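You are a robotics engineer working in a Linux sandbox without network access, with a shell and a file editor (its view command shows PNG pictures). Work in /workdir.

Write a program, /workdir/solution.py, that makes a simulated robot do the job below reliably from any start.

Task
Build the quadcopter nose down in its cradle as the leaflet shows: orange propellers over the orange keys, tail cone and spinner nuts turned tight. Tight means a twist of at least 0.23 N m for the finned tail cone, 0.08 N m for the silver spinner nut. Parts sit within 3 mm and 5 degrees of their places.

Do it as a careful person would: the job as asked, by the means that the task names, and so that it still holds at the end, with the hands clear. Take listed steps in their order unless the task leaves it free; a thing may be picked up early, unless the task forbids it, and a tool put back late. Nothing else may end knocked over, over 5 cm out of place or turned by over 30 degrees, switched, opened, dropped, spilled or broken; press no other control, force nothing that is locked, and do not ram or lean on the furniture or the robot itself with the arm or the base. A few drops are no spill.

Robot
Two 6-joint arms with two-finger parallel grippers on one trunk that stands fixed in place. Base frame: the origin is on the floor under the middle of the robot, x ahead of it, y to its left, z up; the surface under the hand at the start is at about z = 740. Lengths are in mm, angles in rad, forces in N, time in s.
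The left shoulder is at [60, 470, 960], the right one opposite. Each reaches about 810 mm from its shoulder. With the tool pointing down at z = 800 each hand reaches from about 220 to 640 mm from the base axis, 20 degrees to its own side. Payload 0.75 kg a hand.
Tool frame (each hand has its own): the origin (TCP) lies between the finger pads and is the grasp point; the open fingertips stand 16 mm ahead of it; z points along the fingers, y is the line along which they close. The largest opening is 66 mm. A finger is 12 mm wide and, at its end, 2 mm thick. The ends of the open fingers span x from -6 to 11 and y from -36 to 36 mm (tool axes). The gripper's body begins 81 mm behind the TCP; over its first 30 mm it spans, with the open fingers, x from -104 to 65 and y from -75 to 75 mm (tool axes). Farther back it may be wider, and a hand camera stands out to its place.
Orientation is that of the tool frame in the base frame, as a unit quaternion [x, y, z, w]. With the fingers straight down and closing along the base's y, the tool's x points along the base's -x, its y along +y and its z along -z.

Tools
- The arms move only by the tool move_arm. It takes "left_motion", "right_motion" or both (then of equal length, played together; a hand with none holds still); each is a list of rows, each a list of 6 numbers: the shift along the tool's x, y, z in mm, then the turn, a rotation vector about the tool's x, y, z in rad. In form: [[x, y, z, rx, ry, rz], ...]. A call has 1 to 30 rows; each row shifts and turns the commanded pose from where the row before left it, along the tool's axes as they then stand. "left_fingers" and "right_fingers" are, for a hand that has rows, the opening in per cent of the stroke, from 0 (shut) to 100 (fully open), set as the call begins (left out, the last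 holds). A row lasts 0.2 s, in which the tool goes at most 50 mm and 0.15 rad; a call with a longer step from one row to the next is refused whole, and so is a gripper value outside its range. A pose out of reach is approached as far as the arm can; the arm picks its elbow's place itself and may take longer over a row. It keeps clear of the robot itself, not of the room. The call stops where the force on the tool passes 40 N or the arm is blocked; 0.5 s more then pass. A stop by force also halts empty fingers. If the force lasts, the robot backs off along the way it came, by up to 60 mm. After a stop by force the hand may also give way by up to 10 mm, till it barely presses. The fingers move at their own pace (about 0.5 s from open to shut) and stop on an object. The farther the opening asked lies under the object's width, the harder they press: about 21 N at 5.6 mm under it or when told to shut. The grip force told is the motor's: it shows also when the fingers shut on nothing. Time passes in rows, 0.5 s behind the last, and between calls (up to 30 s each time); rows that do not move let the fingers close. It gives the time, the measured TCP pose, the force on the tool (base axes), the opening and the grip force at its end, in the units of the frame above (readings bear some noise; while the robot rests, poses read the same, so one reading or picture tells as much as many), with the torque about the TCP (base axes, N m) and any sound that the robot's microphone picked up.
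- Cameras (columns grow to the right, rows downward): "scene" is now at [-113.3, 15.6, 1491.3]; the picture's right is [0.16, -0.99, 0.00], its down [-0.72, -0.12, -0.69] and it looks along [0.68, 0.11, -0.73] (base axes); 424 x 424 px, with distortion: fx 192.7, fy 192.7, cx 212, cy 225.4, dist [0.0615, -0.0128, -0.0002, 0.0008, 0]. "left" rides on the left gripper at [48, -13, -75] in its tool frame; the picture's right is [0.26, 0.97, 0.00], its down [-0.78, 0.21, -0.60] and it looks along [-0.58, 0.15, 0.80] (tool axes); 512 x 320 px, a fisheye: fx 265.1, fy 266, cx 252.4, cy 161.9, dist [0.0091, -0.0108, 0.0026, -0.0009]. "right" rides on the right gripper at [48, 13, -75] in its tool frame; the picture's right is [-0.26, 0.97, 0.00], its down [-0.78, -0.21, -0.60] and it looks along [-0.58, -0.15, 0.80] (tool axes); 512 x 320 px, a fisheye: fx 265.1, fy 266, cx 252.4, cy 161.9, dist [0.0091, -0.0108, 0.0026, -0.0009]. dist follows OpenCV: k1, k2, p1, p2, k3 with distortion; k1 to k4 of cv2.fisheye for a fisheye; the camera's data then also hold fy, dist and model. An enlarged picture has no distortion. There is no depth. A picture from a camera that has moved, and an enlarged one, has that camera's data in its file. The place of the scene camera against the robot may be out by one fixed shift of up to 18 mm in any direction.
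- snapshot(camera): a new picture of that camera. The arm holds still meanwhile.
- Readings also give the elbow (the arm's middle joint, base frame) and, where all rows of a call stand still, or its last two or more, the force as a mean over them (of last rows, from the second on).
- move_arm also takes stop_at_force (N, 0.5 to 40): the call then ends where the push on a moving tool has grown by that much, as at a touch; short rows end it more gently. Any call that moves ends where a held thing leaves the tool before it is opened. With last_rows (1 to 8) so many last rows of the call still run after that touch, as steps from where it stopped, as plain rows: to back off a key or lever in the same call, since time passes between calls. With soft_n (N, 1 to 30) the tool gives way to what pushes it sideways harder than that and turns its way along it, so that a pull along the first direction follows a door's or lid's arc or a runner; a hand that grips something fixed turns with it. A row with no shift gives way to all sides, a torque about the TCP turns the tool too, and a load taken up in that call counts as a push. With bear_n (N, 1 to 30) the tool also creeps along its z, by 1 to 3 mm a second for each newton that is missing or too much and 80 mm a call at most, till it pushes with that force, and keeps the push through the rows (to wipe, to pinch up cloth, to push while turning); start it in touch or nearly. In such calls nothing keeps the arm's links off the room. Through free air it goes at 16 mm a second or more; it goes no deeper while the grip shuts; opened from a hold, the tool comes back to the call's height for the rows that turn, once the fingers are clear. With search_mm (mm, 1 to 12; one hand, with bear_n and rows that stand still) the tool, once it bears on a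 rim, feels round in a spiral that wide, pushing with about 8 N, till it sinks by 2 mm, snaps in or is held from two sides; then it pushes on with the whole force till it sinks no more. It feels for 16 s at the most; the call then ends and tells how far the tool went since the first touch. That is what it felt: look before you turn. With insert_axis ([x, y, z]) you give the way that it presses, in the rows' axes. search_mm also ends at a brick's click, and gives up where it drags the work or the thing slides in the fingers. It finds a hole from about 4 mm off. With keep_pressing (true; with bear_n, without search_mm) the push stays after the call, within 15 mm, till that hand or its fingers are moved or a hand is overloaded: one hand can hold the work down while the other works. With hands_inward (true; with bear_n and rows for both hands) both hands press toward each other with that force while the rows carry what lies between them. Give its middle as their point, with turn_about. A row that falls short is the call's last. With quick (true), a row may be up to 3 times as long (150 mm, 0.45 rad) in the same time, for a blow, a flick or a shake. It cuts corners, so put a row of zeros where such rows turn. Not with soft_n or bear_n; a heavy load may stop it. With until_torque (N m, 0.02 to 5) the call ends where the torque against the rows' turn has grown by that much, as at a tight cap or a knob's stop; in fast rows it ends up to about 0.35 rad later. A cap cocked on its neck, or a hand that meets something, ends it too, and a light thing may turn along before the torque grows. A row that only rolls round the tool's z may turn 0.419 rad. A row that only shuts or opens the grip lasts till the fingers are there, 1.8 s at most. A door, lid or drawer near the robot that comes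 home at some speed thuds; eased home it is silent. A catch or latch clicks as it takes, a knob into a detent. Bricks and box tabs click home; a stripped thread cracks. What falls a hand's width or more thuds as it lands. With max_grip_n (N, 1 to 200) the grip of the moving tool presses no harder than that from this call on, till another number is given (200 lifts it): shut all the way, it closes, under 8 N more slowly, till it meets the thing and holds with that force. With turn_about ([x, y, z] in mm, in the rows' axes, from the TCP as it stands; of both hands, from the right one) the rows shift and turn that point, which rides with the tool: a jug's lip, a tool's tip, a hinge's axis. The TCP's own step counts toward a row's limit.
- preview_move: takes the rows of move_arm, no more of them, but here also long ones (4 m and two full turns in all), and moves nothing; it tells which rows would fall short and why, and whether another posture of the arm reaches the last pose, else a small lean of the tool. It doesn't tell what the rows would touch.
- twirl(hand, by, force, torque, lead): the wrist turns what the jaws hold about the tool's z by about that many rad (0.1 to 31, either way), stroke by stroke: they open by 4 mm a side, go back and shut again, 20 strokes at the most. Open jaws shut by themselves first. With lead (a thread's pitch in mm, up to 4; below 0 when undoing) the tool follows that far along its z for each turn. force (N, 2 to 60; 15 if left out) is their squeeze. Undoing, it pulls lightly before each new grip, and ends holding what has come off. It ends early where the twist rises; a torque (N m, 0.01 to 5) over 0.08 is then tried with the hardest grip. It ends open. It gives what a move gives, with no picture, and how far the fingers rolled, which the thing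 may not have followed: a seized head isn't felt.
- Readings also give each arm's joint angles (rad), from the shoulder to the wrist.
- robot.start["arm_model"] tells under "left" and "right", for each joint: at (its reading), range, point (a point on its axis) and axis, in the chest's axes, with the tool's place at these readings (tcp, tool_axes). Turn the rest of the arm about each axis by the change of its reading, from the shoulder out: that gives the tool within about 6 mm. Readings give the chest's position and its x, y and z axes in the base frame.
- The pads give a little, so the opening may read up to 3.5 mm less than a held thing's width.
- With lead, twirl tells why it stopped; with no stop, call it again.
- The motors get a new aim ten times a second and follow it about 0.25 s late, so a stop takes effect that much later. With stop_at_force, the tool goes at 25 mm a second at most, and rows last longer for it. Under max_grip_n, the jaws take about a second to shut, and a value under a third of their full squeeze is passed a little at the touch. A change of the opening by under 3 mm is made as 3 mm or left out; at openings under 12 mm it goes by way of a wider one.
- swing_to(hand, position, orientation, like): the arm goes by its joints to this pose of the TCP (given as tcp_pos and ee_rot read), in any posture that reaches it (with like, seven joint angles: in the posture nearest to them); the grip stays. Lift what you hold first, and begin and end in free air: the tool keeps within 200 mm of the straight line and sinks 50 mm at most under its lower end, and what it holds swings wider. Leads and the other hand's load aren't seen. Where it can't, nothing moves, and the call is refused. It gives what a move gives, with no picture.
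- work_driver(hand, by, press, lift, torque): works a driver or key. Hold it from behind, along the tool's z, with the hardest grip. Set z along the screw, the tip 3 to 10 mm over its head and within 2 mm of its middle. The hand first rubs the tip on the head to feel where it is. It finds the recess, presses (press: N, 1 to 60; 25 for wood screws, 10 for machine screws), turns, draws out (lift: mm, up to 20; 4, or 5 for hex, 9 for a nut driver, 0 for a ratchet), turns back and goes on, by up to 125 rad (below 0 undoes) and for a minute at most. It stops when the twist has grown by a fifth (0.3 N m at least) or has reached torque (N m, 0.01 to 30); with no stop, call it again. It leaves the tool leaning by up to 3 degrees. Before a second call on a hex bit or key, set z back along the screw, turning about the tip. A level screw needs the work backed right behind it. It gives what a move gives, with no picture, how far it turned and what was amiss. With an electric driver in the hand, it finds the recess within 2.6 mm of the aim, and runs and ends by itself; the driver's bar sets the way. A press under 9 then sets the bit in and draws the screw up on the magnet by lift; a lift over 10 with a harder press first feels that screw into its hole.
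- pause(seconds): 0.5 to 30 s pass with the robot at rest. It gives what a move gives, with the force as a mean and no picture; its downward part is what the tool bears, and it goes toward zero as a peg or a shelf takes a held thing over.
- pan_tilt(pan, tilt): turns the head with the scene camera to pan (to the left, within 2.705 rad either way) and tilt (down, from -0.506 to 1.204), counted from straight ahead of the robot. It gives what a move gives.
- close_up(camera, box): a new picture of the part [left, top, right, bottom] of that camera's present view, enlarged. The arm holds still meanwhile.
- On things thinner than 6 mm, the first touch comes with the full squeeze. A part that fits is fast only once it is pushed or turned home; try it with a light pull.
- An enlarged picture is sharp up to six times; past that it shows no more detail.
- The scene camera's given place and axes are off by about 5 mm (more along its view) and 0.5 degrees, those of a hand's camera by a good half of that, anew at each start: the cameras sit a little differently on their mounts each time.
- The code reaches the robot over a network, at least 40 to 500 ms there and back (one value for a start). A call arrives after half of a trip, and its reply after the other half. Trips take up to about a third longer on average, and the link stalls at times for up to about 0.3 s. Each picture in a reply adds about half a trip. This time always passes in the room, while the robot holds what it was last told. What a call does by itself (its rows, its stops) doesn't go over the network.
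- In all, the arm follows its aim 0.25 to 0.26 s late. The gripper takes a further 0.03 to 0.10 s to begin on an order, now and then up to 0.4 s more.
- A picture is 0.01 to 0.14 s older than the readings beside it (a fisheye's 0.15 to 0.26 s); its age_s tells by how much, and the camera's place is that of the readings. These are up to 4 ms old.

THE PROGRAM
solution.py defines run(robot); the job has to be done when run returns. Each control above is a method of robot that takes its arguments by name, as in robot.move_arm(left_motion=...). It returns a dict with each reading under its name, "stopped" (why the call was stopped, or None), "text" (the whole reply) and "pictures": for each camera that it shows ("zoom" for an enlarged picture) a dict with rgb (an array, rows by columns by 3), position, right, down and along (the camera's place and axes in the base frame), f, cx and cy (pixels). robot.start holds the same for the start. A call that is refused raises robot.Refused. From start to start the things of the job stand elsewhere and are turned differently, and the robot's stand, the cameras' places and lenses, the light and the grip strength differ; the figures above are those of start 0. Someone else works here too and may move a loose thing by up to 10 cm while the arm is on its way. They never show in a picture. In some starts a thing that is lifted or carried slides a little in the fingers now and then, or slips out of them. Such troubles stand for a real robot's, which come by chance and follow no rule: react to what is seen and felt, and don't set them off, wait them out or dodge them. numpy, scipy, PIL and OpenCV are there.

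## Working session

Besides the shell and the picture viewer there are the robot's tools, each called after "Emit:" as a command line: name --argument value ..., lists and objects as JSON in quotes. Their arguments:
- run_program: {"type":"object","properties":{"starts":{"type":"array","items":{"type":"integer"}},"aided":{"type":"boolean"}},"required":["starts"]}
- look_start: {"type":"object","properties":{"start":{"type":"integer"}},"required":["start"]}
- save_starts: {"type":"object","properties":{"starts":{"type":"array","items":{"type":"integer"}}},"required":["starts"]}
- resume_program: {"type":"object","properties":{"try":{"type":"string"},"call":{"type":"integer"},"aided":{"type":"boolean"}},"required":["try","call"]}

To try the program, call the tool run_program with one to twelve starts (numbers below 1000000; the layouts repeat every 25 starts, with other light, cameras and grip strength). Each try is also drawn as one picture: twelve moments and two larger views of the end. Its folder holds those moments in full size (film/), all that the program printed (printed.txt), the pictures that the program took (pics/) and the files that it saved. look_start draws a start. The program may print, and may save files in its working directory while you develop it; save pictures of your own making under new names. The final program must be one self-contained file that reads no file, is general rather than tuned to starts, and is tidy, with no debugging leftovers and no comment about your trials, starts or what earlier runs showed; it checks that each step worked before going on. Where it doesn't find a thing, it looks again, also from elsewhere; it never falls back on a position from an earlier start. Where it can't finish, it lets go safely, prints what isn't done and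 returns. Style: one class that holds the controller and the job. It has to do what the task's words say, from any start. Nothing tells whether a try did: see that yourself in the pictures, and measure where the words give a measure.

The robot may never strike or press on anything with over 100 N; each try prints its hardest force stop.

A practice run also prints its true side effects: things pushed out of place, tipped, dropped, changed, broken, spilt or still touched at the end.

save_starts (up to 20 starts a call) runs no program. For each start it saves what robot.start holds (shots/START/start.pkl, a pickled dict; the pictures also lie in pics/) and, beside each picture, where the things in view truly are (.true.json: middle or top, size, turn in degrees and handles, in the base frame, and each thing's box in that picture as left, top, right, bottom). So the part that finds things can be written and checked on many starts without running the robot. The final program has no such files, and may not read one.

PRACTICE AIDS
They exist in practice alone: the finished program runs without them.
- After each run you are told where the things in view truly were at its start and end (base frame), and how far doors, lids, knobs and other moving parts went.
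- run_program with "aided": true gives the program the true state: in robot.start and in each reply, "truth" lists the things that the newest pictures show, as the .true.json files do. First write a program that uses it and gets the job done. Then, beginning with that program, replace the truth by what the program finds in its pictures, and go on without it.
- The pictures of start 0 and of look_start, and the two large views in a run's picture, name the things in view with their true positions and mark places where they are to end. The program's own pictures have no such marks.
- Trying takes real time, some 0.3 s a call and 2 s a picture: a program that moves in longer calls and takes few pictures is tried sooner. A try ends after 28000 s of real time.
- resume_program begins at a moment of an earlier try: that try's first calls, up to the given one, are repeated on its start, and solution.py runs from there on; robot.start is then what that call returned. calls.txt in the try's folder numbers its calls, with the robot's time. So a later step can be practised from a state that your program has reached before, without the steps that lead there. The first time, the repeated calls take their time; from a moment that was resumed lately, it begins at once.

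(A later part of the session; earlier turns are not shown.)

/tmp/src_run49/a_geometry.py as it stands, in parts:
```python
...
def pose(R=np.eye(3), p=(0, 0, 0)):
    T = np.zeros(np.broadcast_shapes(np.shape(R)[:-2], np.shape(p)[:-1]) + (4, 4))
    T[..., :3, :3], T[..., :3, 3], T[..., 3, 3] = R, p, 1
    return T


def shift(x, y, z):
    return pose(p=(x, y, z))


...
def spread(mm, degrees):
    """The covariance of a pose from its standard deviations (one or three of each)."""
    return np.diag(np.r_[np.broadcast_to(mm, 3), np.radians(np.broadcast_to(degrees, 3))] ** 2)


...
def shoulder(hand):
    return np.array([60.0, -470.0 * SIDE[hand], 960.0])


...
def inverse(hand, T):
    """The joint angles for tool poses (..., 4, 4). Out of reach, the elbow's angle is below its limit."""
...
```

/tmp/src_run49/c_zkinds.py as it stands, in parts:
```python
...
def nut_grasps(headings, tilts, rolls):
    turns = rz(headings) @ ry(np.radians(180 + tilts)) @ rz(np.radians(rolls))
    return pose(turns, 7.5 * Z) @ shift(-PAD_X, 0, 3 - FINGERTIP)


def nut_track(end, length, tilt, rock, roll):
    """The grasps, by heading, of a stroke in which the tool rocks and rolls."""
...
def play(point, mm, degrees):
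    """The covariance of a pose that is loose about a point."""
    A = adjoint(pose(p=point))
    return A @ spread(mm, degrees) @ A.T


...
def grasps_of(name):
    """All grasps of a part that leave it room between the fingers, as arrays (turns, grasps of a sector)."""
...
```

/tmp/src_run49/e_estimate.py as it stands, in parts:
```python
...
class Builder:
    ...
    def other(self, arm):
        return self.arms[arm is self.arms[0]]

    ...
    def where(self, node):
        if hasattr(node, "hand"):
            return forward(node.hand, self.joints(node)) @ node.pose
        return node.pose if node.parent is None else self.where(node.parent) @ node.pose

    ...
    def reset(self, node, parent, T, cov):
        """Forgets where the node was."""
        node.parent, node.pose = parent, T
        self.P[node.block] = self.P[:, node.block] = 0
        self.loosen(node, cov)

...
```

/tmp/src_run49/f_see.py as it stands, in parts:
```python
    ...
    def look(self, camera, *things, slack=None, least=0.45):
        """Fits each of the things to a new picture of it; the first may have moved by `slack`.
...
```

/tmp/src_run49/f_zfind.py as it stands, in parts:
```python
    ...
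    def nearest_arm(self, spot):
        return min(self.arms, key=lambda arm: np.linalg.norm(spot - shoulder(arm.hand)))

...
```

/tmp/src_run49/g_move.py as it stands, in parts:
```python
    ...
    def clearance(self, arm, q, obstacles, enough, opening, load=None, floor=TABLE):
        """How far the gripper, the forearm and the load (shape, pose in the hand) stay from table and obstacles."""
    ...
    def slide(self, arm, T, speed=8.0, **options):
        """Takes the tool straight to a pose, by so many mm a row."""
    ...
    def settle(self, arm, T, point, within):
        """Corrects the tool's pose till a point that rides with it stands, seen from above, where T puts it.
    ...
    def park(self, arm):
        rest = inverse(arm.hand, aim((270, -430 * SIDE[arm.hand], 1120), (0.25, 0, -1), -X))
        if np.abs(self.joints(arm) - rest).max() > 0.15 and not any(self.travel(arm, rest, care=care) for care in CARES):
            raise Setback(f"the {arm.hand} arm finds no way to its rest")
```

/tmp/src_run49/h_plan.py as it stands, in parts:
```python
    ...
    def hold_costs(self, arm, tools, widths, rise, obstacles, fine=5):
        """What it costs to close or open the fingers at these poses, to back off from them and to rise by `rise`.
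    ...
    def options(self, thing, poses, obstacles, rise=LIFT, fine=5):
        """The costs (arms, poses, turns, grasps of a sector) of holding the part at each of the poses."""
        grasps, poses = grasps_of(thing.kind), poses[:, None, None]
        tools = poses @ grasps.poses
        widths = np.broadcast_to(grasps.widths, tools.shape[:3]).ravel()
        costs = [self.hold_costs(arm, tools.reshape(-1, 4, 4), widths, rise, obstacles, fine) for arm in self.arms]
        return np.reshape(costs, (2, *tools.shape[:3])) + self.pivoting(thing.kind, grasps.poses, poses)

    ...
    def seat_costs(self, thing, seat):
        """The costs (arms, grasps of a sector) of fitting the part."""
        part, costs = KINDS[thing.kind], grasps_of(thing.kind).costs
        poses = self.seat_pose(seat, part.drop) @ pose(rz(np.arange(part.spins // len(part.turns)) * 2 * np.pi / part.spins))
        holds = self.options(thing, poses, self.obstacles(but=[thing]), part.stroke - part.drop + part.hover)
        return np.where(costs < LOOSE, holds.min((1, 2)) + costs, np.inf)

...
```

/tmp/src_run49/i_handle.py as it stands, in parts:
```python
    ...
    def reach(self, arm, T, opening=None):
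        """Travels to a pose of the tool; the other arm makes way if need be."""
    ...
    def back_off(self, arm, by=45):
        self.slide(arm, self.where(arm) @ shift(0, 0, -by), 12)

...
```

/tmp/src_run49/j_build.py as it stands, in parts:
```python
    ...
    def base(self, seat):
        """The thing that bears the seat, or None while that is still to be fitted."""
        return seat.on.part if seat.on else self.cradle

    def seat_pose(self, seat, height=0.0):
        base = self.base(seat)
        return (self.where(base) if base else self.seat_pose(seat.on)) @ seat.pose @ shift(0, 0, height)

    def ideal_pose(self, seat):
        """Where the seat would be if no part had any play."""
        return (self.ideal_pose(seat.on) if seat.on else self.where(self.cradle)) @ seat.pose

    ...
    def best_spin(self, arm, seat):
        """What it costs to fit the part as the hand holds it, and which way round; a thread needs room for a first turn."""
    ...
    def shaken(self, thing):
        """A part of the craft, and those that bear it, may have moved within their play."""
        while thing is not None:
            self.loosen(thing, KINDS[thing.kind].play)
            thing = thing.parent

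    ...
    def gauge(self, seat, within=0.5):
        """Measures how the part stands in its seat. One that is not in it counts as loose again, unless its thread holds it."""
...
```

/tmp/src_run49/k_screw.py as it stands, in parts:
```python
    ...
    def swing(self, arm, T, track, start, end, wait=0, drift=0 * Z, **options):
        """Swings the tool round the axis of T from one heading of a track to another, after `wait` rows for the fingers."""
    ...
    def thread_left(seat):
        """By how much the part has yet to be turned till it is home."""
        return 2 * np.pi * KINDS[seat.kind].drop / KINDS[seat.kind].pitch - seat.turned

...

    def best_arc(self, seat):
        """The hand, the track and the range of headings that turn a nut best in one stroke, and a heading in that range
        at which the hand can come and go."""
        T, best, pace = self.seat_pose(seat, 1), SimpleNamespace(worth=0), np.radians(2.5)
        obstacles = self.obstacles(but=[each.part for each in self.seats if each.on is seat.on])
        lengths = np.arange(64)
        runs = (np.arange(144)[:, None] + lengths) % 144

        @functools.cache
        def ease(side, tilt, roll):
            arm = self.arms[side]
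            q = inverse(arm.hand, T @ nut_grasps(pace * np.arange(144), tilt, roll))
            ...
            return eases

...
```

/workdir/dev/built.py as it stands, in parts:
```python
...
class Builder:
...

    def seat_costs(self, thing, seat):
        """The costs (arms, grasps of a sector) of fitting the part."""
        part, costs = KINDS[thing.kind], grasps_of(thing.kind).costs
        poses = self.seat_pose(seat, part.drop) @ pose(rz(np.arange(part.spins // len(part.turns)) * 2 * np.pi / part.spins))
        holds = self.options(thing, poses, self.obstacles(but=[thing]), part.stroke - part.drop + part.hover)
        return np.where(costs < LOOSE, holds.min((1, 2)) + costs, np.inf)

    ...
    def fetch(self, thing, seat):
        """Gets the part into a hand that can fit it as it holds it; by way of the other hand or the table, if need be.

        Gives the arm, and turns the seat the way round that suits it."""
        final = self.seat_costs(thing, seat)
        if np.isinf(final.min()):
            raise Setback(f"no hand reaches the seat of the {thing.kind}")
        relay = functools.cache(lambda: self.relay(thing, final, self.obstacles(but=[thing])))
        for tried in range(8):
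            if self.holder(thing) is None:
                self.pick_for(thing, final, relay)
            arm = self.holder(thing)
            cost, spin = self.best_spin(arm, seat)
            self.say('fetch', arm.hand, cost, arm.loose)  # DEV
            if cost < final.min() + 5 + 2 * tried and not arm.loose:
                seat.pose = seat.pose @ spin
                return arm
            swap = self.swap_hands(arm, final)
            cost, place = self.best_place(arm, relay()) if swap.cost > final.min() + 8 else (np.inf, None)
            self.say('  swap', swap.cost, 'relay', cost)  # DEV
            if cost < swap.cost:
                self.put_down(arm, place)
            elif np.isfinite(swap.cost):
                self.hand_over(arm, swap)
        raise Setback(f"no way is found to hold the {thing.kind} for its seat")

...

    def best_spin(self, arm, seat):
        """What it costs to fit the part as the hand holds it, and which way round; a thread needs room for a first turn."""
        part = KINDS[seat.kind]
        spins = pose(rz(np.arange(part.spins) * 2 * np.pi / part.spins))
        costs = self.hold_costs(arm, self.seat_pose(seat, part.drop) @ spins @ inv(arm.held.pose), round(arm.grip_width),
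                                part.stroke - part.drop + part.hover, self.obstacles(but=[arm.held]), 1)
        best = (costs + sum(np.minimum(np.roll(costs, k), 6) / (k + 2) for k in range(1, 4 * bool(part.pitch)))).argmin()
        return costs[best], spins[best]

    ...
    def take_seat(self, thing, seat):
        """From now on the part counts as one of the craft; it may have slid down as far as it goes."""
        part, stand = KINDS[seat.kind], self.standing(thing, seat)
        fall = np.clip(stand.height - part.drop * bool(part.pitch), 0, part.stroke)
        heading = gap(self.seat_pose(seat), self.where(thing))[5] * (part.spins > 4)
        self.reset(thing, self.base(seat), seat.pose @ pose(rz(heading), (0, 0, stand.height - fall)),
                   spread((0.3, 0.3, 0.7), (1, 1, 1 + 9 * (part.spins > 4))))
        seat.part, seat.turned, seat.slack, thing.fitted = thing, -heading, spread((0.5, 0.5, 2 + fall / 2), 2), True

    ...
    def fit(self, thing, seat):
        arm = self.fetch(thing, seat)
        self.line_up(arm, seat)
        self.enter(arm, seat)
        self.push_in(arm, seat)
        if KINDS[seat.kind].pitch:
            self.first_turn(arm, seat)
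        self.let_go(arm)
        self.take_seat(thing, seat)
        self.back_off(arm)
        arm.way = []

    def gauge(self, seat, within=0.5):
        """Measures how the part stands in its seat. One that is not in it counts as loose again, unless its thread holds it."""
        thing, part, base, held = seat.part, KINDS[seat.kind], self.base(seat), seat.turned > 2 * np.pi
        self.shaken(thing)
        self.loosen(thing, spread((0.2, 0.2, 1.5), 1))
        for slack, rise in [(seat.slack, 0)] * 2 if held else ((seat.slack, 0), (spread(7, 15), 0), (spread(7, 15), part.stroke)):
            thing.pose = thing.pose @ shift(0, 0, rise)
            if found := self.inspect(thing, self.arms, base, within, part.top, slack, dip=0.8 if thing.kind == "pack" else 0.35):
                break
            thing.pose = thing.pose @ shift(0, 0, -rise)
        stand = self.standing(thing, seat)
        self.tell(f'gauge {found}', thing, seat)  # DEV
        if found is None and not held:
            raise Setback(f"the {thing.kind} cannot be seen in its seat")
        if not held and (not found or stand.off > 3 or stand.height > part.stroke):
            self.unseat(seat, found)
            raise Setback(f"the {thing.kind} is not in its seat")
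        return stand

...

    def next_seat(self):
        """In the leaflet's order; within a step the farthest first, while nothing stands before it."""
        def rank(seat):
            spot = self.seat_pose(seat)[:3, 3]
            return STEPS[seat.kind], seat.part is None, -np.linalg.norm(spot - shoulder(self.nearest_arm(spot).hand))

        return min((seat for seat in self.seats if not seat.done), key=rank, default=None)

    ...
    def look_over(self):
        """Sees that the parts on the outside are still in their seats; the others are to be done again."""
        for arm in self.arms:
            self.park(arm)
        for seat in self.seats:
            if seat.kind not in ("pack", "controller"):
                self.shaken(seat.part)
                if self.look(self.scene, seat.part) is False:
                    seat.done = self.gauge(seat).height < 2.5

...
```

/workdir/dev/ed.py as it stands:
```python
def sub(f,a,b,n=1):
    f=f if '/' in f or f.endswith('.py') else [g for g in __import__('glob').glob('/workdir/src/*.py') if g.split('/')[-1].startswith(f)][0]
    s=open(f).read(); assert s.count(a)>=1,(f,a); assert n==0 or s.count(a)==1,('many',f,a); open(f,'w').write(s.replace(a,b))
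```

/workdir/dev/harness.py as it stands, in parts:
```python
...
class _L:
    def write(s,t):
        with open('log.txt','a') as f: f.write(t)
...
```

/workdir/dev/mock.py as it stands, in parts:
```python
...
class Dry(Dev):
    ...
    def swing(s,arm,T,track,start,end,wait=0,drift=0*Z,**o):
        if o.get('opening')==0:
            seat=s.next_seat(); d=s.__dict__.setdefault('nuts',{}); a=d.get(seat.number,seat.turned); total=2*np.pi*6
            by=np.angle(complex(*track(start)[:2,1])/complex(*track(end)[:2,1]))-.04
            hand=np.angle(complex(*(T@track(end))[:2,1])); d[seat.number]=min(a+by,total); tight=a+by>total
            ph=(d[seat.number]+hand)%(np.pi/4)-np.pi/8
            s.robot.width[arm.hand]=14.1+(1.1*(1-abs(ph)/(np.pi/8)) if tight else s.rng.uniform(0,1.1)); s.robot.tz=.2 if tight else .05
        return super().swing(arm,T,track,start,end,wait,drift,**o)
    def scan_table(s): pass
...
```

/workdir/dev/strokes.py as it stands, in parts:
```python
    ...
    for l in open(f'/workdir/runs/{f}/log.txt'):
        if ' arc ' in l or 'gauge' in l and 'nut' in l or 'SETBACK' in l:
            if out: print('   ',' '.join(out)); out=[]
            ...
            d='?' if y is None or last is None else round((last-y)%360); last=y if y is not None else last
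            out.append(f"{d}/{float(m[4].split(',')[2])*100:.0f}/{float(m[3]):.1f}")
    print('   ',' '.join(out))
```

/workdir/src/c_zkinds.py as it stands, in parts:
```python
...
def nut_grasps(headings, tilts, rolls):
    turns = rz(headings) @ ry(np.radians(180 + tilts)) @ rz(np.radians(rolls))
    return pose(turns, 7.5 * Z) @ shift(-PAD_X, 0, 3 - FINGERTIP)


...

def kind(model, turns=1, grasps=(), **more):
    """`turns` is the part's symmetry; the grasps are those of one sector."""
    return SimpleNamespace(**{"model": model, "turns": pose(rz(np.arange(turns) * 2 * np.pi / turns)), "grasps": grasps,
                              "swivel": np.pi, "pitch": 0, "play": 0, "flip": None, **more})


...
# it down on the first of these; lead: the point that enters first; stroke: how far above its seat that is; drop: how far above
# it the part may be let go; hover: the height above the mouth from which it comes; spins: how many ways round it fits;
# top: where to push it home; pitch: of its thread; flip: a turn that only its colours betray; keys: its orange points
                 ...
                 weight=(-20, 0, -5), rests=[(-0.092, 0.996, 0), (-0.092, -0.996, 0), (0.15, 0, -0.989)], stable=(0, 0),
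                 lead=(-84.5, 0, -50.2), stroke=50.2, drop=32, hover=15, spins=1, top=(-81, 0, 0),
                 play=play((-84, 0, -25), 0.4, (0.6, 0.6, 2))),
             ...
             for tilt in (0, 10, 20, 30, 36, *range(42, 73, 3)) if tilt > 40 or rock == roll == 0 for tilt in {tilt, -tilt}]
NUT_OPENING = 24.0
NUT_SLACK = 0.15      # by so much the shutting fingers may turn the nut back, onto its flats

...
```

```bash
cd /workdir; python3 - <<'E'
import sys; sys.path.insert(0,'dev')
from ed import sub
s=open('src/k_screw.py').read()
head=s[:s.index('    def best_arc(self, seat):')]
new='''    def ease(self, arm, tools, obstacles):
        """How well, from 0 to 1, the arm can take its open fingers through each of these successive poses."""
        q = inverse(arm.hand, tools)
        eases = (np.isfinite(self.strain(arm, q)) * (np.abs(np.gradient(q, axis=0)).max(1) < 0.25)
                 * np.interp(q[:, 2] - arm.errors[2] - STRETCHED, (0, 0.01, 0.12, 0.3), (0, 0.15, 0.6, 1)))
        spare = self.clearance(arm, q[eases > 0], obstacles, 8, NUT_OPENING)
        eases[eases > 0] *= np.interp(spare, (1, 3, 8), (0, 0.15, 1)) ** (1 + 0.2 * self.setbacks)
        return eases

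    def best_arc(self, seat, but=(), ghosts=()):
        """The hand, the track and the range of headings that turn a nut best in one stroke, what that is worth,
        and a heading in that range at which the hand can come and go."""
        T, best, pace = self.seat_pose(seat, 1), SimpleNamespace(worth=0), np.radians(2.5)
        obstacles = self.obstacles(but=[*but, *(each.part for each in self.seats if each.on is seat.on)], ghosts=ghosts)
        lengths = np.arange(64)
        runs = (np.arange(144)[:, None] + lengths) % 144

        @functools.cache
        def all_round(side, tilt, roll):
            return self.ease(self.arms[side], T @ nut_grasps(pace * np.arange(144), tilt, roll), obstacles)

        for (tilt, rock, roll), (side, arm) in itertools.product(NUT_HOLDS, enumerate(self.arms)):
            if (rock or roll) and best.worth > 0.3:
                break
            turns = pace * lengths + np.radians(2 * roll) * np.cos(np.radians(tilt))
            gains = (np.maximum(turns - NUT_SLACK, turns / 20) * (1 - abs(tilt) / 190) * (1 - abs(rock) / 70 - roll / 30)
                     * self.rng.uniform(0.9 ** self.setbacks, 1) * (lengths > 1))
            last, middle, first = eases = [all_round(side, tilt + k * rock, -k * roll) for k in (-1, 0, 1)]
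            hopes = gains * np.min([np.minimum.accumulate(np.max(eases, 0)[runs], 1), last[runs[:, 0 * lengths]],
                                    middle[runs[:, lengths // 2]], first[runs]], axis=0)
            for end, length in zip(*np.unravel_index(np.argsort(-hopes, axis=None)[:8], hopes.shape)):
                if hopes[end, length] <= best.worth:
                    break
                headings = pace * np.arange(end, end + length + 1)
                track = nut_track(headings[0], pace * length, tilt, rock, roll)
                worth = gains[length] * self.ease(arm, T @ track(headings), obstacles).min()
                backed = inverse(arm.hand, T @ track(headings) @ shift(0, 0, -28))
                spare, strain = self.clearance(arm, backed, obstacles, 14, NUT_OPENING), self.strain(arm, backed)
                merits = np.where(spare > 1, spare - 3 * strain, -np.inf)
                if worth > best.worth and np.isfinite(merits.max()):
                    best = SimpleNamespace(worth=worth, arm=arm, track=track, start=headings[-1], end=headings[0],
                                           gate=headings[merits.argmax()])
                    best.hold = tilt, rock, roll  # DEV
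        return best

    def spin_costs(self, thing, seat):
        """What each way round of the part costs later on: the cone's fins may leave little room at the farthest nut."""
        part = KINDS[seat.kind]
        if seat.kind != "cone":
            return np.zeros(part.spins)
        nut = max((each for each in self.seats if each.kind == "nut"), key=self.remoteness)
        poses = self.seat_pose(seat) @ part.spins[:len(part.spins) // len(part.turns)]
        costs = np.array([0.4 / max(self.best_arc(nut, [thing], [(thing.shape, T)]).worth, 0.03) for T in poses])
        self.say('spin costs', costs)  # DEV
        return np.tile(costs - costs.min(), len(part.turns))

    def nut_axis(self, seat):
        """Where the nut should stand by the count of its turns."""
        return self.seat_pose(seat, KINDS["nut"].pitch / (2 * np.pi) * max(self.thread_left(seat), 0))

    def wind_back(self, seat, arc, length):
        """Takes the open fingers back round the nut, to begin a stroke of at most that length; gives where it may end."""
        arm, nut, wing, headings = arc.arm, seat.part, self.base(seat), np.linspace(arc.end, arc.start, 30)
        elbows = inverse(arm.hand, self.nut_axis(seat) @ arc.track(headings))[:, 2] - arm.errors[2]
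        headings = headings[elbows > STRETCHED - 0.03]
        if len(headings) < 10:
            raise Setback(f"the {arm.hand} arm does not reach")
        start = min(headings[0] + length, headings[-1])
        self.swing(arm, self.nut_axis(seat), arc.track, arc.heading, start, 2, opening=NUT_OPENING)
        arc.heading = start
        if len(arc.rises) % 3 == 0:
            self.reset(nut, wing, inv(self.where(wing)) @ self.nut_axis(seat), spread((0.2, 0.2, 0.7), (1, 1, 0.1)))
            self.shaken(wing)
            if [self.look(arm.camera, each) for each in (wing, nut)] == [False, False]:
                raise Setback("the nut is not seen on its motor")
        self.settle(arm, self.nut_axis(seat) @ arc.track(start), (PAD_X, 0, 13), 1.6)
        return headings[0]

    def stroke(self, seat, arc, length, opening=0, marks=1):
        """Makes one stroke with the fingers shut, or with that opening; it also draws the craft to the middle of its play.

        Gives the twist about the nut's axis that the wrist feels at so many marks on the way."""
        arm, end = arc.arm, self.wind_back(seat, arc, length)
        T, before, twists = self.nut_axis(seat), self.where(arm), []
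        drift = (np.clip((self.ideal_pose(seat) - self.seat_pose(seat))[:3, 3] / 2, -1.5, 1.5) - 0.5 * Z) / marks
        for k, mark in enumerate(np.linspace(arc.heading, end, marks + 1)[1:]):
            reply = self.swing(arm, pose(p=k * drift - 0.7 * Z) @ T, arc.track, arc.heading, mark, 3 * (k == 0), drift,
                               opening=opening, free=False)
            arc.heading, lever = mark, (self.where(arm) - T)[:3, 3] / 1000
            twists.append((reply[arm.hand + "_wrist_torque"] + np.cross(lever, reply[arm.hand + "_ft_force"]))[2])
            self.say(f'   {"stroke" if marks == 1 else "mark"} {57.3 * self.thread_left(seat):.0f}', (self.where(arm) - T @ arc.track(mark))[:3, 3], arm.opening, reply[arm.hand + '_wrist_torque'], self.spied('nut', self.middle(seat.part)), f'twist {twists[-1]:.2f}', reply[arm.hand + '_ft_force'])  # DEV
        arc.rises.append((self.where(arm) - T @ arc.track(end))[2, 3])
        if min(arc.rises[-2:]) > 6:
            raise Setback(f"the {arm.hand} hand is kept from the nut")
        if not opening:
            if not 11.5 < arm.opening < 18:
                raise Setback("the fingers missed the nut")
            turn = np.angle(complex(*before[:2, 1]) / complex(*self.where(arm)[:2, 1]))
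            seat.turned += max(turn - NUT_SLACK / 2 * (turn < 0.4), 0.05)
        return twists

    def feel_nut(self, seat, arc):
        """The twist that the nut takes. The fingers slide round a tight one, and it bears most before they pass a corner;
        strokes with open fingers show what the joints' friction adds to the reading."""
        idle = np.mean([self.stroke(seat, arc, 0.9, NUT_OPENING, 4) for _ in range(2)], axis=0)
        twists = np.mean([self.stroke(seat, arc, 0.9, 0, 4) for _ in range(3)], axis=0) - idle
        self.say('feel', twists, 'idle', idle)  # DEV
        return twists.max()

    def twist_nut(self, seat):
        """Runs the nut down its thread and on, by a turn at most. Tells whether it was felt to be tight."""
        arc = self.best_arc(seat)
        if not arc.worth:
            raise Setback("no hand can turn the nut")
        arm, arc.heading, arc.rises = arc.arm, arc.gate, [0] * 3
        self.say('arc', arm.hand, arc.hold, np.degrees([arc.start, arc.end, arc.gate]), np.degrees(seat.turned), arc.worth)  # DEV
        self.park(self.other(arm))
        self.reach(arm, self.nut_axis(seat) @ arc.track(arc.gate) @ shift(0, 0, -28), NUT_OPENING)
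        self.look(arm.camera, self.base(seat), seat.part)
        self.slide(arm, self.nut_axis(seat) @ arc.track(arc.gate))
        goal, twists, felt, tight = min(self.thread_left(seat), 0) - 2 * np.pi, [], 0, False
        while not tight and self.thread_left(seat) > goal:
            twists += self.stroke(seat, arc, max(self.thread_left(seat) - 1, 0.9))
            self.setbacks *= len(twists) != 8
            harder = min(twists[-2:]) > np.median(twists) + 0.06
            if len(twists) > felt + 3 and self.thread_left(seat) < (5 * np.pi if harder else -0.3):
                felt, tight = len(twists), self.feel_nut(seat, arc) >= NUT_TWIST
        self.swing(arm, self.nut_axis(seat), arc.track, arc.heading, arc.gate, 2, opening=NUT_OPENING)
        self.back_off(arm, 28)
        return tight

    def screw_nut(self, seat):
        """Turns the nut till it is seen to be down and felt to be tight, or has stayed behind the fingers for three turns.

        Its height keeps the count of its turns right."""
        part, tight = KINDS["nut"], False
        for _ in range(10):
            height = self.gauge(seat, 0.25).height
            if height < 1.5 and (tight or self.thread_left(seat) < -6 * np.pi):
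                return
            seen = 2 * np.pi * (part.drop + 0.4 - height) / part.pitch
            seat.turned = np.clip(seat.turned, seen - 2 * np.pi, np.inf if height < 1.5 else seen + np.pi)
            tight = self.twist_nut(seat)
        raise Setback("the nut does not get tight")

    def spied(self, *details):   # DEV
        pass   # DEV
'''
open('src/k_screw.py','w').write(head+new)
sub('k_','return np.zeros(part.spins)','return np.zeros(len(part.spins))')
# spins as poses
sub('c_zk','def kind(model, turns=1, grasps=(), **more):\n    """`turns` is the part\'s symmetry; the grasps are those of one sector."""\n    return SimpleNamespace(**{"model": model, "turns": pose(rz(np.arange(turns) * 2 * np.pi / turns)), "grasps": grasps,\n                              "swivel"',
 'def kind(model, turns=1, grasps=(), spins=1, **more):\n    """`turns` is the part\'s symmetry, and `spins` how many ways round it fits; the grasps are those of one sector."""\n    turns, spins = (pose(rz(np.arange(count) * 2 * np.pi / count)) for count in (turns, spins))\n    return SimpleNamespace(**{"model": model, "turns": turns, "spins": spins, "grasps": grasps,\n                              "swivel"')
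sub('c_zk',' hover: the height above the mouth from which it comes; spins: how many ways round it fits;',' hover: the height above the mouth from which it comes;')
sub('c_zk','hover=15, spins=1,','hover=15,')
sub('c_zk','return pose(turns, 7.5 * Z) @','return pose(turns, 7.5 * Z + turns[..., 2] * (2.5, 2.5, 0)) @')
sub('c_zk','NUT_OPENING = 24.0\n','NUT_OPENING = 28.0\nNUT_TWIST = 0.08\n')
sub('h_','''    def seat_costs(self, thing, seat):
        """The costs (arms, grasps of a sector) of fitting the part."""
        part, costs = KINDS[thing.kind], grasps_of(thing.kind).costs
        poses = self.seat_pose(seat, part.drop) @ pose(rz(np.arange(part.spins // len(part.turns)) * 2 * np.pi / part.spins))
        holds = self.options(thing, poses, self.obstacles(but=[thing]), part.stroke - part.drop + part.hover)
        return np.where(costs < LOOSE, holds.min((1, 2)) + costs, np.inf)''','''    def seat_costs(self, thing, seat, later):
        """The costs (arms, grasps of a sector) of fitting the part, given what each way round costs later on."""
        part, costs = KINDS[thing.kind], grasps_of(thing.kind).costs
        poses = self.seat_pose(seat, part.drop) @ part.spins[:len(part.spins) // len(part.turns)]
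        holds = self.options(thing, poses, self.obstacles(but=[thing]), part.stroke - part.drop + part.hover)
        return np.where(costs < LOOSE, (holds.min(2) + later[:len(poses), None]).min(1) + costs, np.inf)''')
sub('i_','''        final = self.seat_costs(thing, seat)
''','''        later = self.spin_costs(thing, seat)
        final = self.seat_costs(thing, seat, later)
''')
sub('i_','self.best_spin(arm, seat)','self.best_spin(arm, seat, later)')
sub('j_','''    def best_spin(self, arm, seat):''','''    def best_spin(self, arm, seat, later):''')
sub('j_','''        spins = pose(rz(np.arange(part.spins) * 2 * np.pi / part.spins))
        costs = self.hold_costs(arm, self.seat_pose(seat, part.drop) @ spins @ inv(arm.held.pose), round(arm.grip_width),
                                part.stroke - part.drop + part.hover, self.obstacles(but=[arm.held]), 1)
        best = (costs + sum(np.minimum(np.roll(costs, k), 6) / (k + 2) for k in range(1, 4 * bool(part.pitch)))).argmin()
        return costs[best], spins[best]''','''        costs = self.hold_costs(arm, self.seat_pose(seat, part.drop) @ part.spins @ inv(arm.held.pose), round(arm.grip_width),
                                part.stroke - part.drop + part.hover, self.obstacles(but=[arm.held]), 1)
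        turning = sum(np.minimum(np.roll(costs, k), 6) / (k + 2) for k in range(1, 4 * bool(part.pitch)))
        best = (costs + turning + later).argmin()
        return costs[best] + later[best], part.spins[best]''')
sub('j_','''        heading = gap(self.seat_pose(seat), self.where(thing))[5] * (part.spins > 4)''','''        keyless = len(part.spins) > 4
        heading = gap(self.seat_pose(seat), self.where(thing))[5] * keyless''')
sub('j_','1 + 9 * (part.spins > 4)','1 + 9 * keyless')
sub('j_','''        thing, part, base, held = seat.part, KINDS[seat.kind], self.base(seat), seat.turned > 2 * np.pi
''','''        thing, part, base = seat.part, KINDS[seat.kind], self.base(seat)
        held = part.pitch and seat.turned > 1
''')
sub('l_','''    def next_seat(self):
        """In the leaflet's order; within a step the farthest first, while nothing stands before it."""
        def rank(seat):
            spot = self.seat_pose(seat)[:3, 3]
            return STEPS[seat.kind], seat.part is None, -np.linalg.norm(spot - shoulder(self.nearest_arm(spot).hand))

        return min((seat for seat in self.seats if not seat.done), key=rank, default=None)''','''    def remoteness(self, seat):
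        return min(np.linalg.norm(self.seat_pose(seat)[:3, 3] - shoulder(hand)) for hand in HANDS)

    def next_seat(self):
        """In the leaflet's order; within a step the farthest first, while nothing stands before it."""
        return min((seat for seat in self.seats if not seat.done), default=None,
                   key=lambda seat: (STEPS[seat.kind], seat.part is None, -self.remoteness(seat)))''')
sub('l_','''        """Sees that the parts on the outside are still in their seats; the others are to be done again."""''','''        """Sees that the cone and the nuts, which hold all else, are still down; those that are not are to be done again."""''')
sub('l_','if seat.kind not in ("pack", "controller"):','if KINDS[seat.kind].pitch:')
E
grep -n "spins\|seat_costs\|best_spin" src/*.py dev/*.py | grep -v built | cut -c1-170
```

```text
src/c_zkinds.py:40:def kind(model, turns=1, grasps=(), spins=1, **more):
src/c_zkinds.py:41:    """`turns` is the part's symmetry, and `spins` how many ways round it fits; the grasps are those of one sector."""
src/c_zkinds.py:42:    turns, spins = (pose(rz(np.arange(count) * 2 * np.pi / count)) for count in (turns, spins))
src/c_zkinds.py:43:    return SimpleNamespace(**{"model": model, "turns": turns, "spins": spins, "grasps": grasps,
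src/c_zkinds.py:64:                     drop=2, hover=85, spins=2, top=(15, 15, 0), play=play((0, 0, -85), (0.2, 0.2, 0.4), 0.7), flip=pose(rz(np.pi / 2)),
src/c_zkinds.py:76:                 weight=(0, 0, 30), rests=[-Z, X, Z], stable=(0, 0, 0), lead=(0, 0, 0), stroke=70, drop=35, hover=20, spins=4, top=(0, 0, 61.3),
src/c_zkinds.py:80:                       weight=(0, 0, 10), rests=[-Z, Z], stable=(0,), lead=(0, 0, 0), stroke=8.3, drop=0, hover=20, spins=4, top=(0, 0, 25.6)),
src/c_zkinds.py:84:                 weight=(0, 0, 25), rests=[-Z, (1, 1, -0.12)], stable=(0,), lead=(0, 0, 0), stroke=17.5, drop=3, hover=20, spins=24,
src/c_zkinds.py:89:                                   spins=24, top=(10, 0, 5))
src/c_zkinds.py:92:                weight=(0, 0, 7), rests=[-Z, X], stable=(0, 4), lead=(0, 0, 0), stroke=7.1, drop=4.8, hover=20, spins=24, top=(0, 0, 5),
src/h_plan.py:41:    def seat_costs(self, thing, seat, later):
src/h_plan.py:44:        poses = self.seat_pose(seat, part.drop) @ part.spins[:len(part.spins) // len(part.turns)]
src/i_handle.py:179:        final = self.seat_costs(thing, seat, later)
src/i_handle.py:187:            cost, spin = self.best_spin(arm, seat, later)
src/j_build.py:29:    def best_spin(self, arm, seat, later):
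src/j_build.py:32:        costs = self.hold_costs(arm, self.seat_pose(seat, part.drop) @ part.spins @ inv(arm.held.pose), round(arm.grip_width),
src/j_build.py:36:        return costs[best] + later[best], part.spins[best]
src/j_build.py:121:        keyless = len(part.spins) > 4
src/k_screw.py:124:            return np.zeros(len(part.spins))
src/k_screw.py:126:        poses = self.seat_pose(seat) @ part.spins[:len(part.spins) // len(part.turns)]
dev/t10.py:8:t0=time.time(); P={a.hand:b.pick_costs(a,fu) for a in b.arms}; S={a.hand:b.seat_costs(a,fu,seat) for a in b.arms}; print(time.time()-t0)
dev/t10.py:20:    seat=SimpleNamespace(base=fu,pose=pose(rz(k*np.pi/2))@shift(104.6,0,0)); SW=[b.seat_costs(a,W[0],seat) for a in b.arms]
dev/t17.py:5:fin=b.seat_costs(p,seat); g=grasps_of('cone'); pk=b.pick_costs(p).min(1)
dev/t25.py:20:            s=SimpleNamespace(base=b.cradle,pose=inv(b.where(b.cradle))@T); c=b.seat_costs(parts[0],s); seats.append(f'{c.min():.1f}({np.isfinite(c).sum()})
dev/t26.py:19:        T=F@pose(rz(k*np.pi/2))@shift(105.1,0,0); c=b.seat_costs(wing,SimpleNamespace(base=b.cradle,pose=inv(b.cradle.pose)@T)); b.add_thing('wing',T,spread
dev/t28.py:8:    t0=time.time(); g=grasps_of(th.kind); f=b.seat_costs(th,seat); t1=time.time()
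```

```bash
cd /workdir; python3 - <<'E'
import sys; sys.path.insert(0,'dev')
from ed import sub
sub('j_','held = part.pitch and seat.turned > 1\n','held = part.pitch and seat.turned > 1 and self.setbacks < 4\n')
sub('dev/mock.py',"        return super().swing(arm,T,track,start,end,wait,drift,**o)","        else: s.robot.tz=.05\n        return super().swing(arm,T,track,start,end,wait,drift,**o)")
sub('dev/strokes.py','''            out.append(f"{d}/{float(m[4].split(',')[2])*100:.0f}/{float(m[3]):.1f}")''','''            out.append(f"{d}/{float(m[4].split(',')[2])*100:.0f},{float(l.split('twist ')[1].split()[0])*100:.0f}/{float(m[3]):.1f}")''')
sub('dev/strokes.py',"if ' arc ' in l or","if ' arc ' in l or ' feel ' in l or 'spin costs' in l or")
sub('dev/strokes.py',"\\[(.*)\\]',l)","\\[(.*)\\] twist',l)")
E
export OPENBLAS_NUM_THREADS=1; cd dev; (time python3 mock.py 13 > /tmp/m13.txt 2>&1) 2>&1 | grep real & (time python3 mock.py 21 > /tmp/m21.txt 2>&1) 2>&1 | grep real; wait; grep -v "stroke\|mark" /tmp/m13.txt | tail -70 | cut -c1-170; grep "spin costs\| arc \|SETB\|END\|Error" /tmp/m21.txt | cut -c1-170
```

```text
real	1m17.531s
real	1m30.465s
[1482s cpu54 c503] sunk orange propeller [-0.51 -0.05  8.3 ] rot [-0.    0.01 -0.03] [0, 0, 0] 12.7
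[1489s cpu54 c506]    lower left -0.7 lag 0.0
[1489s cpu54 c506] sunk orange propeller [-0.92 -0.05 -1.04] rot [-0.03  0.01  0.09] [0, 0, 0] 12.7
[1512s cpu55 c511] gauge True orange propeller [-0.   -0.   -1.04] rot [-0.   -0.    0.09]
[1512s cpu55 c511] SEAT 5 white propeller [438.47  45.73 940.53]
[1517s cpu55 c512] pick_for white propeller [ inf 0.18] [0.03 0.28] [ inf 0.81]
[1529s cpu55 c516] grip white propeller width 13.7 12.7 [ 0.01 -0.02  0.03  0.   -0.   -0.  ]
[1531s cpu55 c517] fetch right 0.22126608756592656 False
[1558s cpu56 c522] lined white propeller [ 0.05 -0.   34.39] rot [ 0.   -0.01  0.  ] [0, 0, 0] 12.7
[1565s cpu56 c524]    land white propeller [ 0.    0.06 18.94] rot [ 0.03 -0.03  0.  ] [0, 0, 0] 12.7
[1569s cpu56 c527]    lower left 0.1 lag 0.2
[1569s cpu56 c527] sunk white propeller [0.33 0.25 8.44] rot [ 0.03 -0.03 -0.13] [0, 0, 0] 12.7
[1575s cpu56 c529]    lower left 0.3 lag 0.6
[1575s cpu56 c529] sunk white propeller [0.5  0.36 3.08] rot [ 0.04  0.02 -0.2 ] [0, 0, 0] 12.7
[1593s cpu57 c534] gauge True white propeller [0. 0. 0.] rot [-0.   0.  -0.2]
[1593s cpu57 c534] SEAT 12 nut [648.65  43.92 946.86]
[1599s cpu62 c535] pick_for nut [ inf 0.12] [ 0.63 10.31] [ inf 5.71]
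[1609s cpu62 c539] grip nut width 16 15.0 [-0.3  -0.03 -0.1  -0.01 -0.03 -0.02]
[1611s cpu62 c540] fetch right inf False
[1611s cpu62 c540]   swap inf relay 5.568674126123499
[1628s cpu62 c545]    lower left 0.6 lag 0.2
[1642s cpu63 c549] pick_for nut [0.65 0.56] [ 0.63 10.31] [3.29  inf]
[1654s cpu63 c553] grip nut width 16 15.0 [ 0.05 -0.05  0.03  0.01  0.    0.03]
[1656s cpu63 c554] fetch left 0.5884512189135909 False
[1685s cpu64 c560] lined nut [-0.01 -0.02 27.35] rot [-0.02  0.02  0.  ] [0, 0, 0] 15.0
[1692s cpu64 c562]    land nut [-0.    0.   12.16] rot [ 0.    0.01 -0.  ] [0, 0, 0] 15.0
[1696s cpu64 c565]    lower left -0.1 lag 0.0
[1696s cpu64 c565] sunk nut [ 0.49 -0.1   2.16] rot [-0.01 -0.02  0.15] [0, 0, 0] 15.0
[1724s cpu64 c573] gauge True nut [-0.    0.    1.63] rot [ 0.   -0.   -5.59]
[1724s cpu65 c573] arc left (-63, 9, 4) [195.  177.5 195. ] 1247.26722793735 0.07100205750340519
[2059s cpu66 c701] feel [0.15 0.15 0.15 0.15] idle [0.05 0.05 0.05 0.05]
[2076s cpu67 c707] gauge True nut [-0.    0.    0.09] rot [ 0. -0. -0.]
[2076s cpu67 c707] SEAT 9 nut [542.64 -60.27 947.41]
[2082s cpu67 c708] pick_for nut [ inf 0.37] [0.32 0.15] [ inf 1.03]
[2093s cpu67 c712] grip nut width 16 15.0 [ 0.02 -0.02  0.01  0.    0.    0.  ]
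[2095s cpu67 c713] fetch right 0.37003720204565854 False
[2116s cpu68 c718] lined nut [-0.03  0.   27.29] rot [ 0.01  0.02 -0.  ] [0, 0, 0] 15.0
[2123s cpu68 c720]    land nut [ 0.01 -0.03 12.17] rot [ 0. -0.  0.] [0, 0, 0] 15.0
[2126s cpu68 c723]    lower left -0.1 lag 0.0
[2126s cpu68 c723] sunk nut [ 0.39 -0.09  2.21] rot [-0.03  0.   -0.16] [0, 0, 0] 15.0
[2159s cpu69 c731] gauge True nut [0.   0.   1.49] rot [ -0.     0.   -40.27]
[2159s cpu69 c731] arc right (-54, 0, 0) [222.5 100.  140. ] 1309.2886406806758 1.4230097546434488
[2316s cpu69 c777] feel [0.15 0.15 0.15 0.15] idle [0.05 0.05 0.05 0.05]
[2339s cpu70 c783] gauge True nut [0. 0. 0.] rot [ 0.  0. -0.]
[2339s cpu70 c783] SEAT 3 nut [544.48 149.96 946.72]
[2347s cpu71 c785] pick_for nut [1.78 0.69] [ 0.06 13.28] [2.27  inf]
[2355s cpu71 c789] grip nut width 16 15.0 [ 0.07 -0.19  0.04 -0.02  0.01  0.06]
[2357s cpu71 c790] fetch left 0.09406181983922351 False
[2381s cpu71 c795] lined nut [-0.01  0.   27.24] rot [-0.02  0.   -0.  ] [0, 0, 0] 15.0
[2387s cpu71 c797]    land nut [-0.1  -0.1  12.15] rot [-0.02  0.02 -0.05] [0, 0, 0] 15.0
[2391s cpu71 c800]    lower left -0.1 lag 0.0
[2391s cpu71 c800] sunk nut [-0.03  0.17  2.25] rot [-0.01  0.01  0.05] [0, 0, 0] 15.0
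[2420s cpu72 c808] gauge True nut [ 0.   -0.    1.51] rot [  0.     0.   -40.06]
[2420s cpu72 c808] arc left (-30, 0, 0) [375.  240.  312.5] 1300.2469392413263 1.8578479917409219
[2570s cpu72 c852] feel [0.15 0.15 0.15 0.15] idle [0.05 0.05 0.05 0.05]
[2595s cpu73 c858] gauge True nut [-0.  0.  0.] rot [-0. -0.  0.]
[2595s cpu73 c858] SEAT 6 nut [438.47  45.77 947.31]
[2605s cpu74 c860] pick_for nut [7.74 1.52] [0.04 0.16] [8.95 2.04]
[2615s cpu74 c864] grip nut width 16 15.0 [-0.1   0.05  0.04 -0.01 -0.01 -0.01]
[2617s cpu74 c865] fetch right 0.564815373108807 False
[2622s cpu74 c866] lined nut [ 0.01  0.   27.22] rot [ 0.   -0.01 -0.  ] [0, 0, 0] 15.0
[2630s cpu74 c868]    land nut [-0.01  0.04 12.17] rot [ 0.   -0.01  0.  ] [0, 0, 0] 15.0
[2633s cpu74 c871]    lower left 0.0 lag 0.1
[2633s cpu74 c871] sunk nut [ 0.07 -0.47  2.32] rot [-0.04 -0.04 -0.13] [0, 0, 0] 15.0
[2659s cpu75 c878] gauge True nut [-0.    0.    1.59] rot [  0.     0.   -40.24]
[2659s cpu75 c878] arc left (-30, 0, 0) [360.  202.5 282.5] 1266.0965788972862 2.1796749628762644
[2812s cpu76 c922] feel [0.15 0.15 0.15 0.15] idle [0.05 0.05 0.05 0.05]
[2834s cpu76 c928] gauge True nut [0. 0. 0.] rot [0. 0. 0.]
The quadcopter is built.
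END 13 2847.1 75.702391871
[999s cpu42 c349] spin costs [9.87 4.63 4.08 4.09 4.71 5.56]
[1742s cpu68 c601] SETBACK RuntimeError('the nut does not go in') enter:2275 < fit:2316 < install:2675 < install:80 < advance:2755
[1817s cpu70 c623] arc left (-60, 9, 4) [255.  237.5 255. ] 1337.544425176843 0.07474702009430362
[2225s cpu75 c770] arc right (-54, 0, 0) [385.  265.  307.5] 1260.9681691973085 1.391777546976182
[2531s cpu85 c860] arc left (-30, 0, 0) [342.5 192.5 267.5] 1586.142385173382 2.0783106340981004
[2761s cpu88 c931] arc left (-20, 0, 0) [330.  172.5 252.5] 1281.7139664073738 2.3234801469646547
END 21 2956.099999999997 88.94349883599999
```

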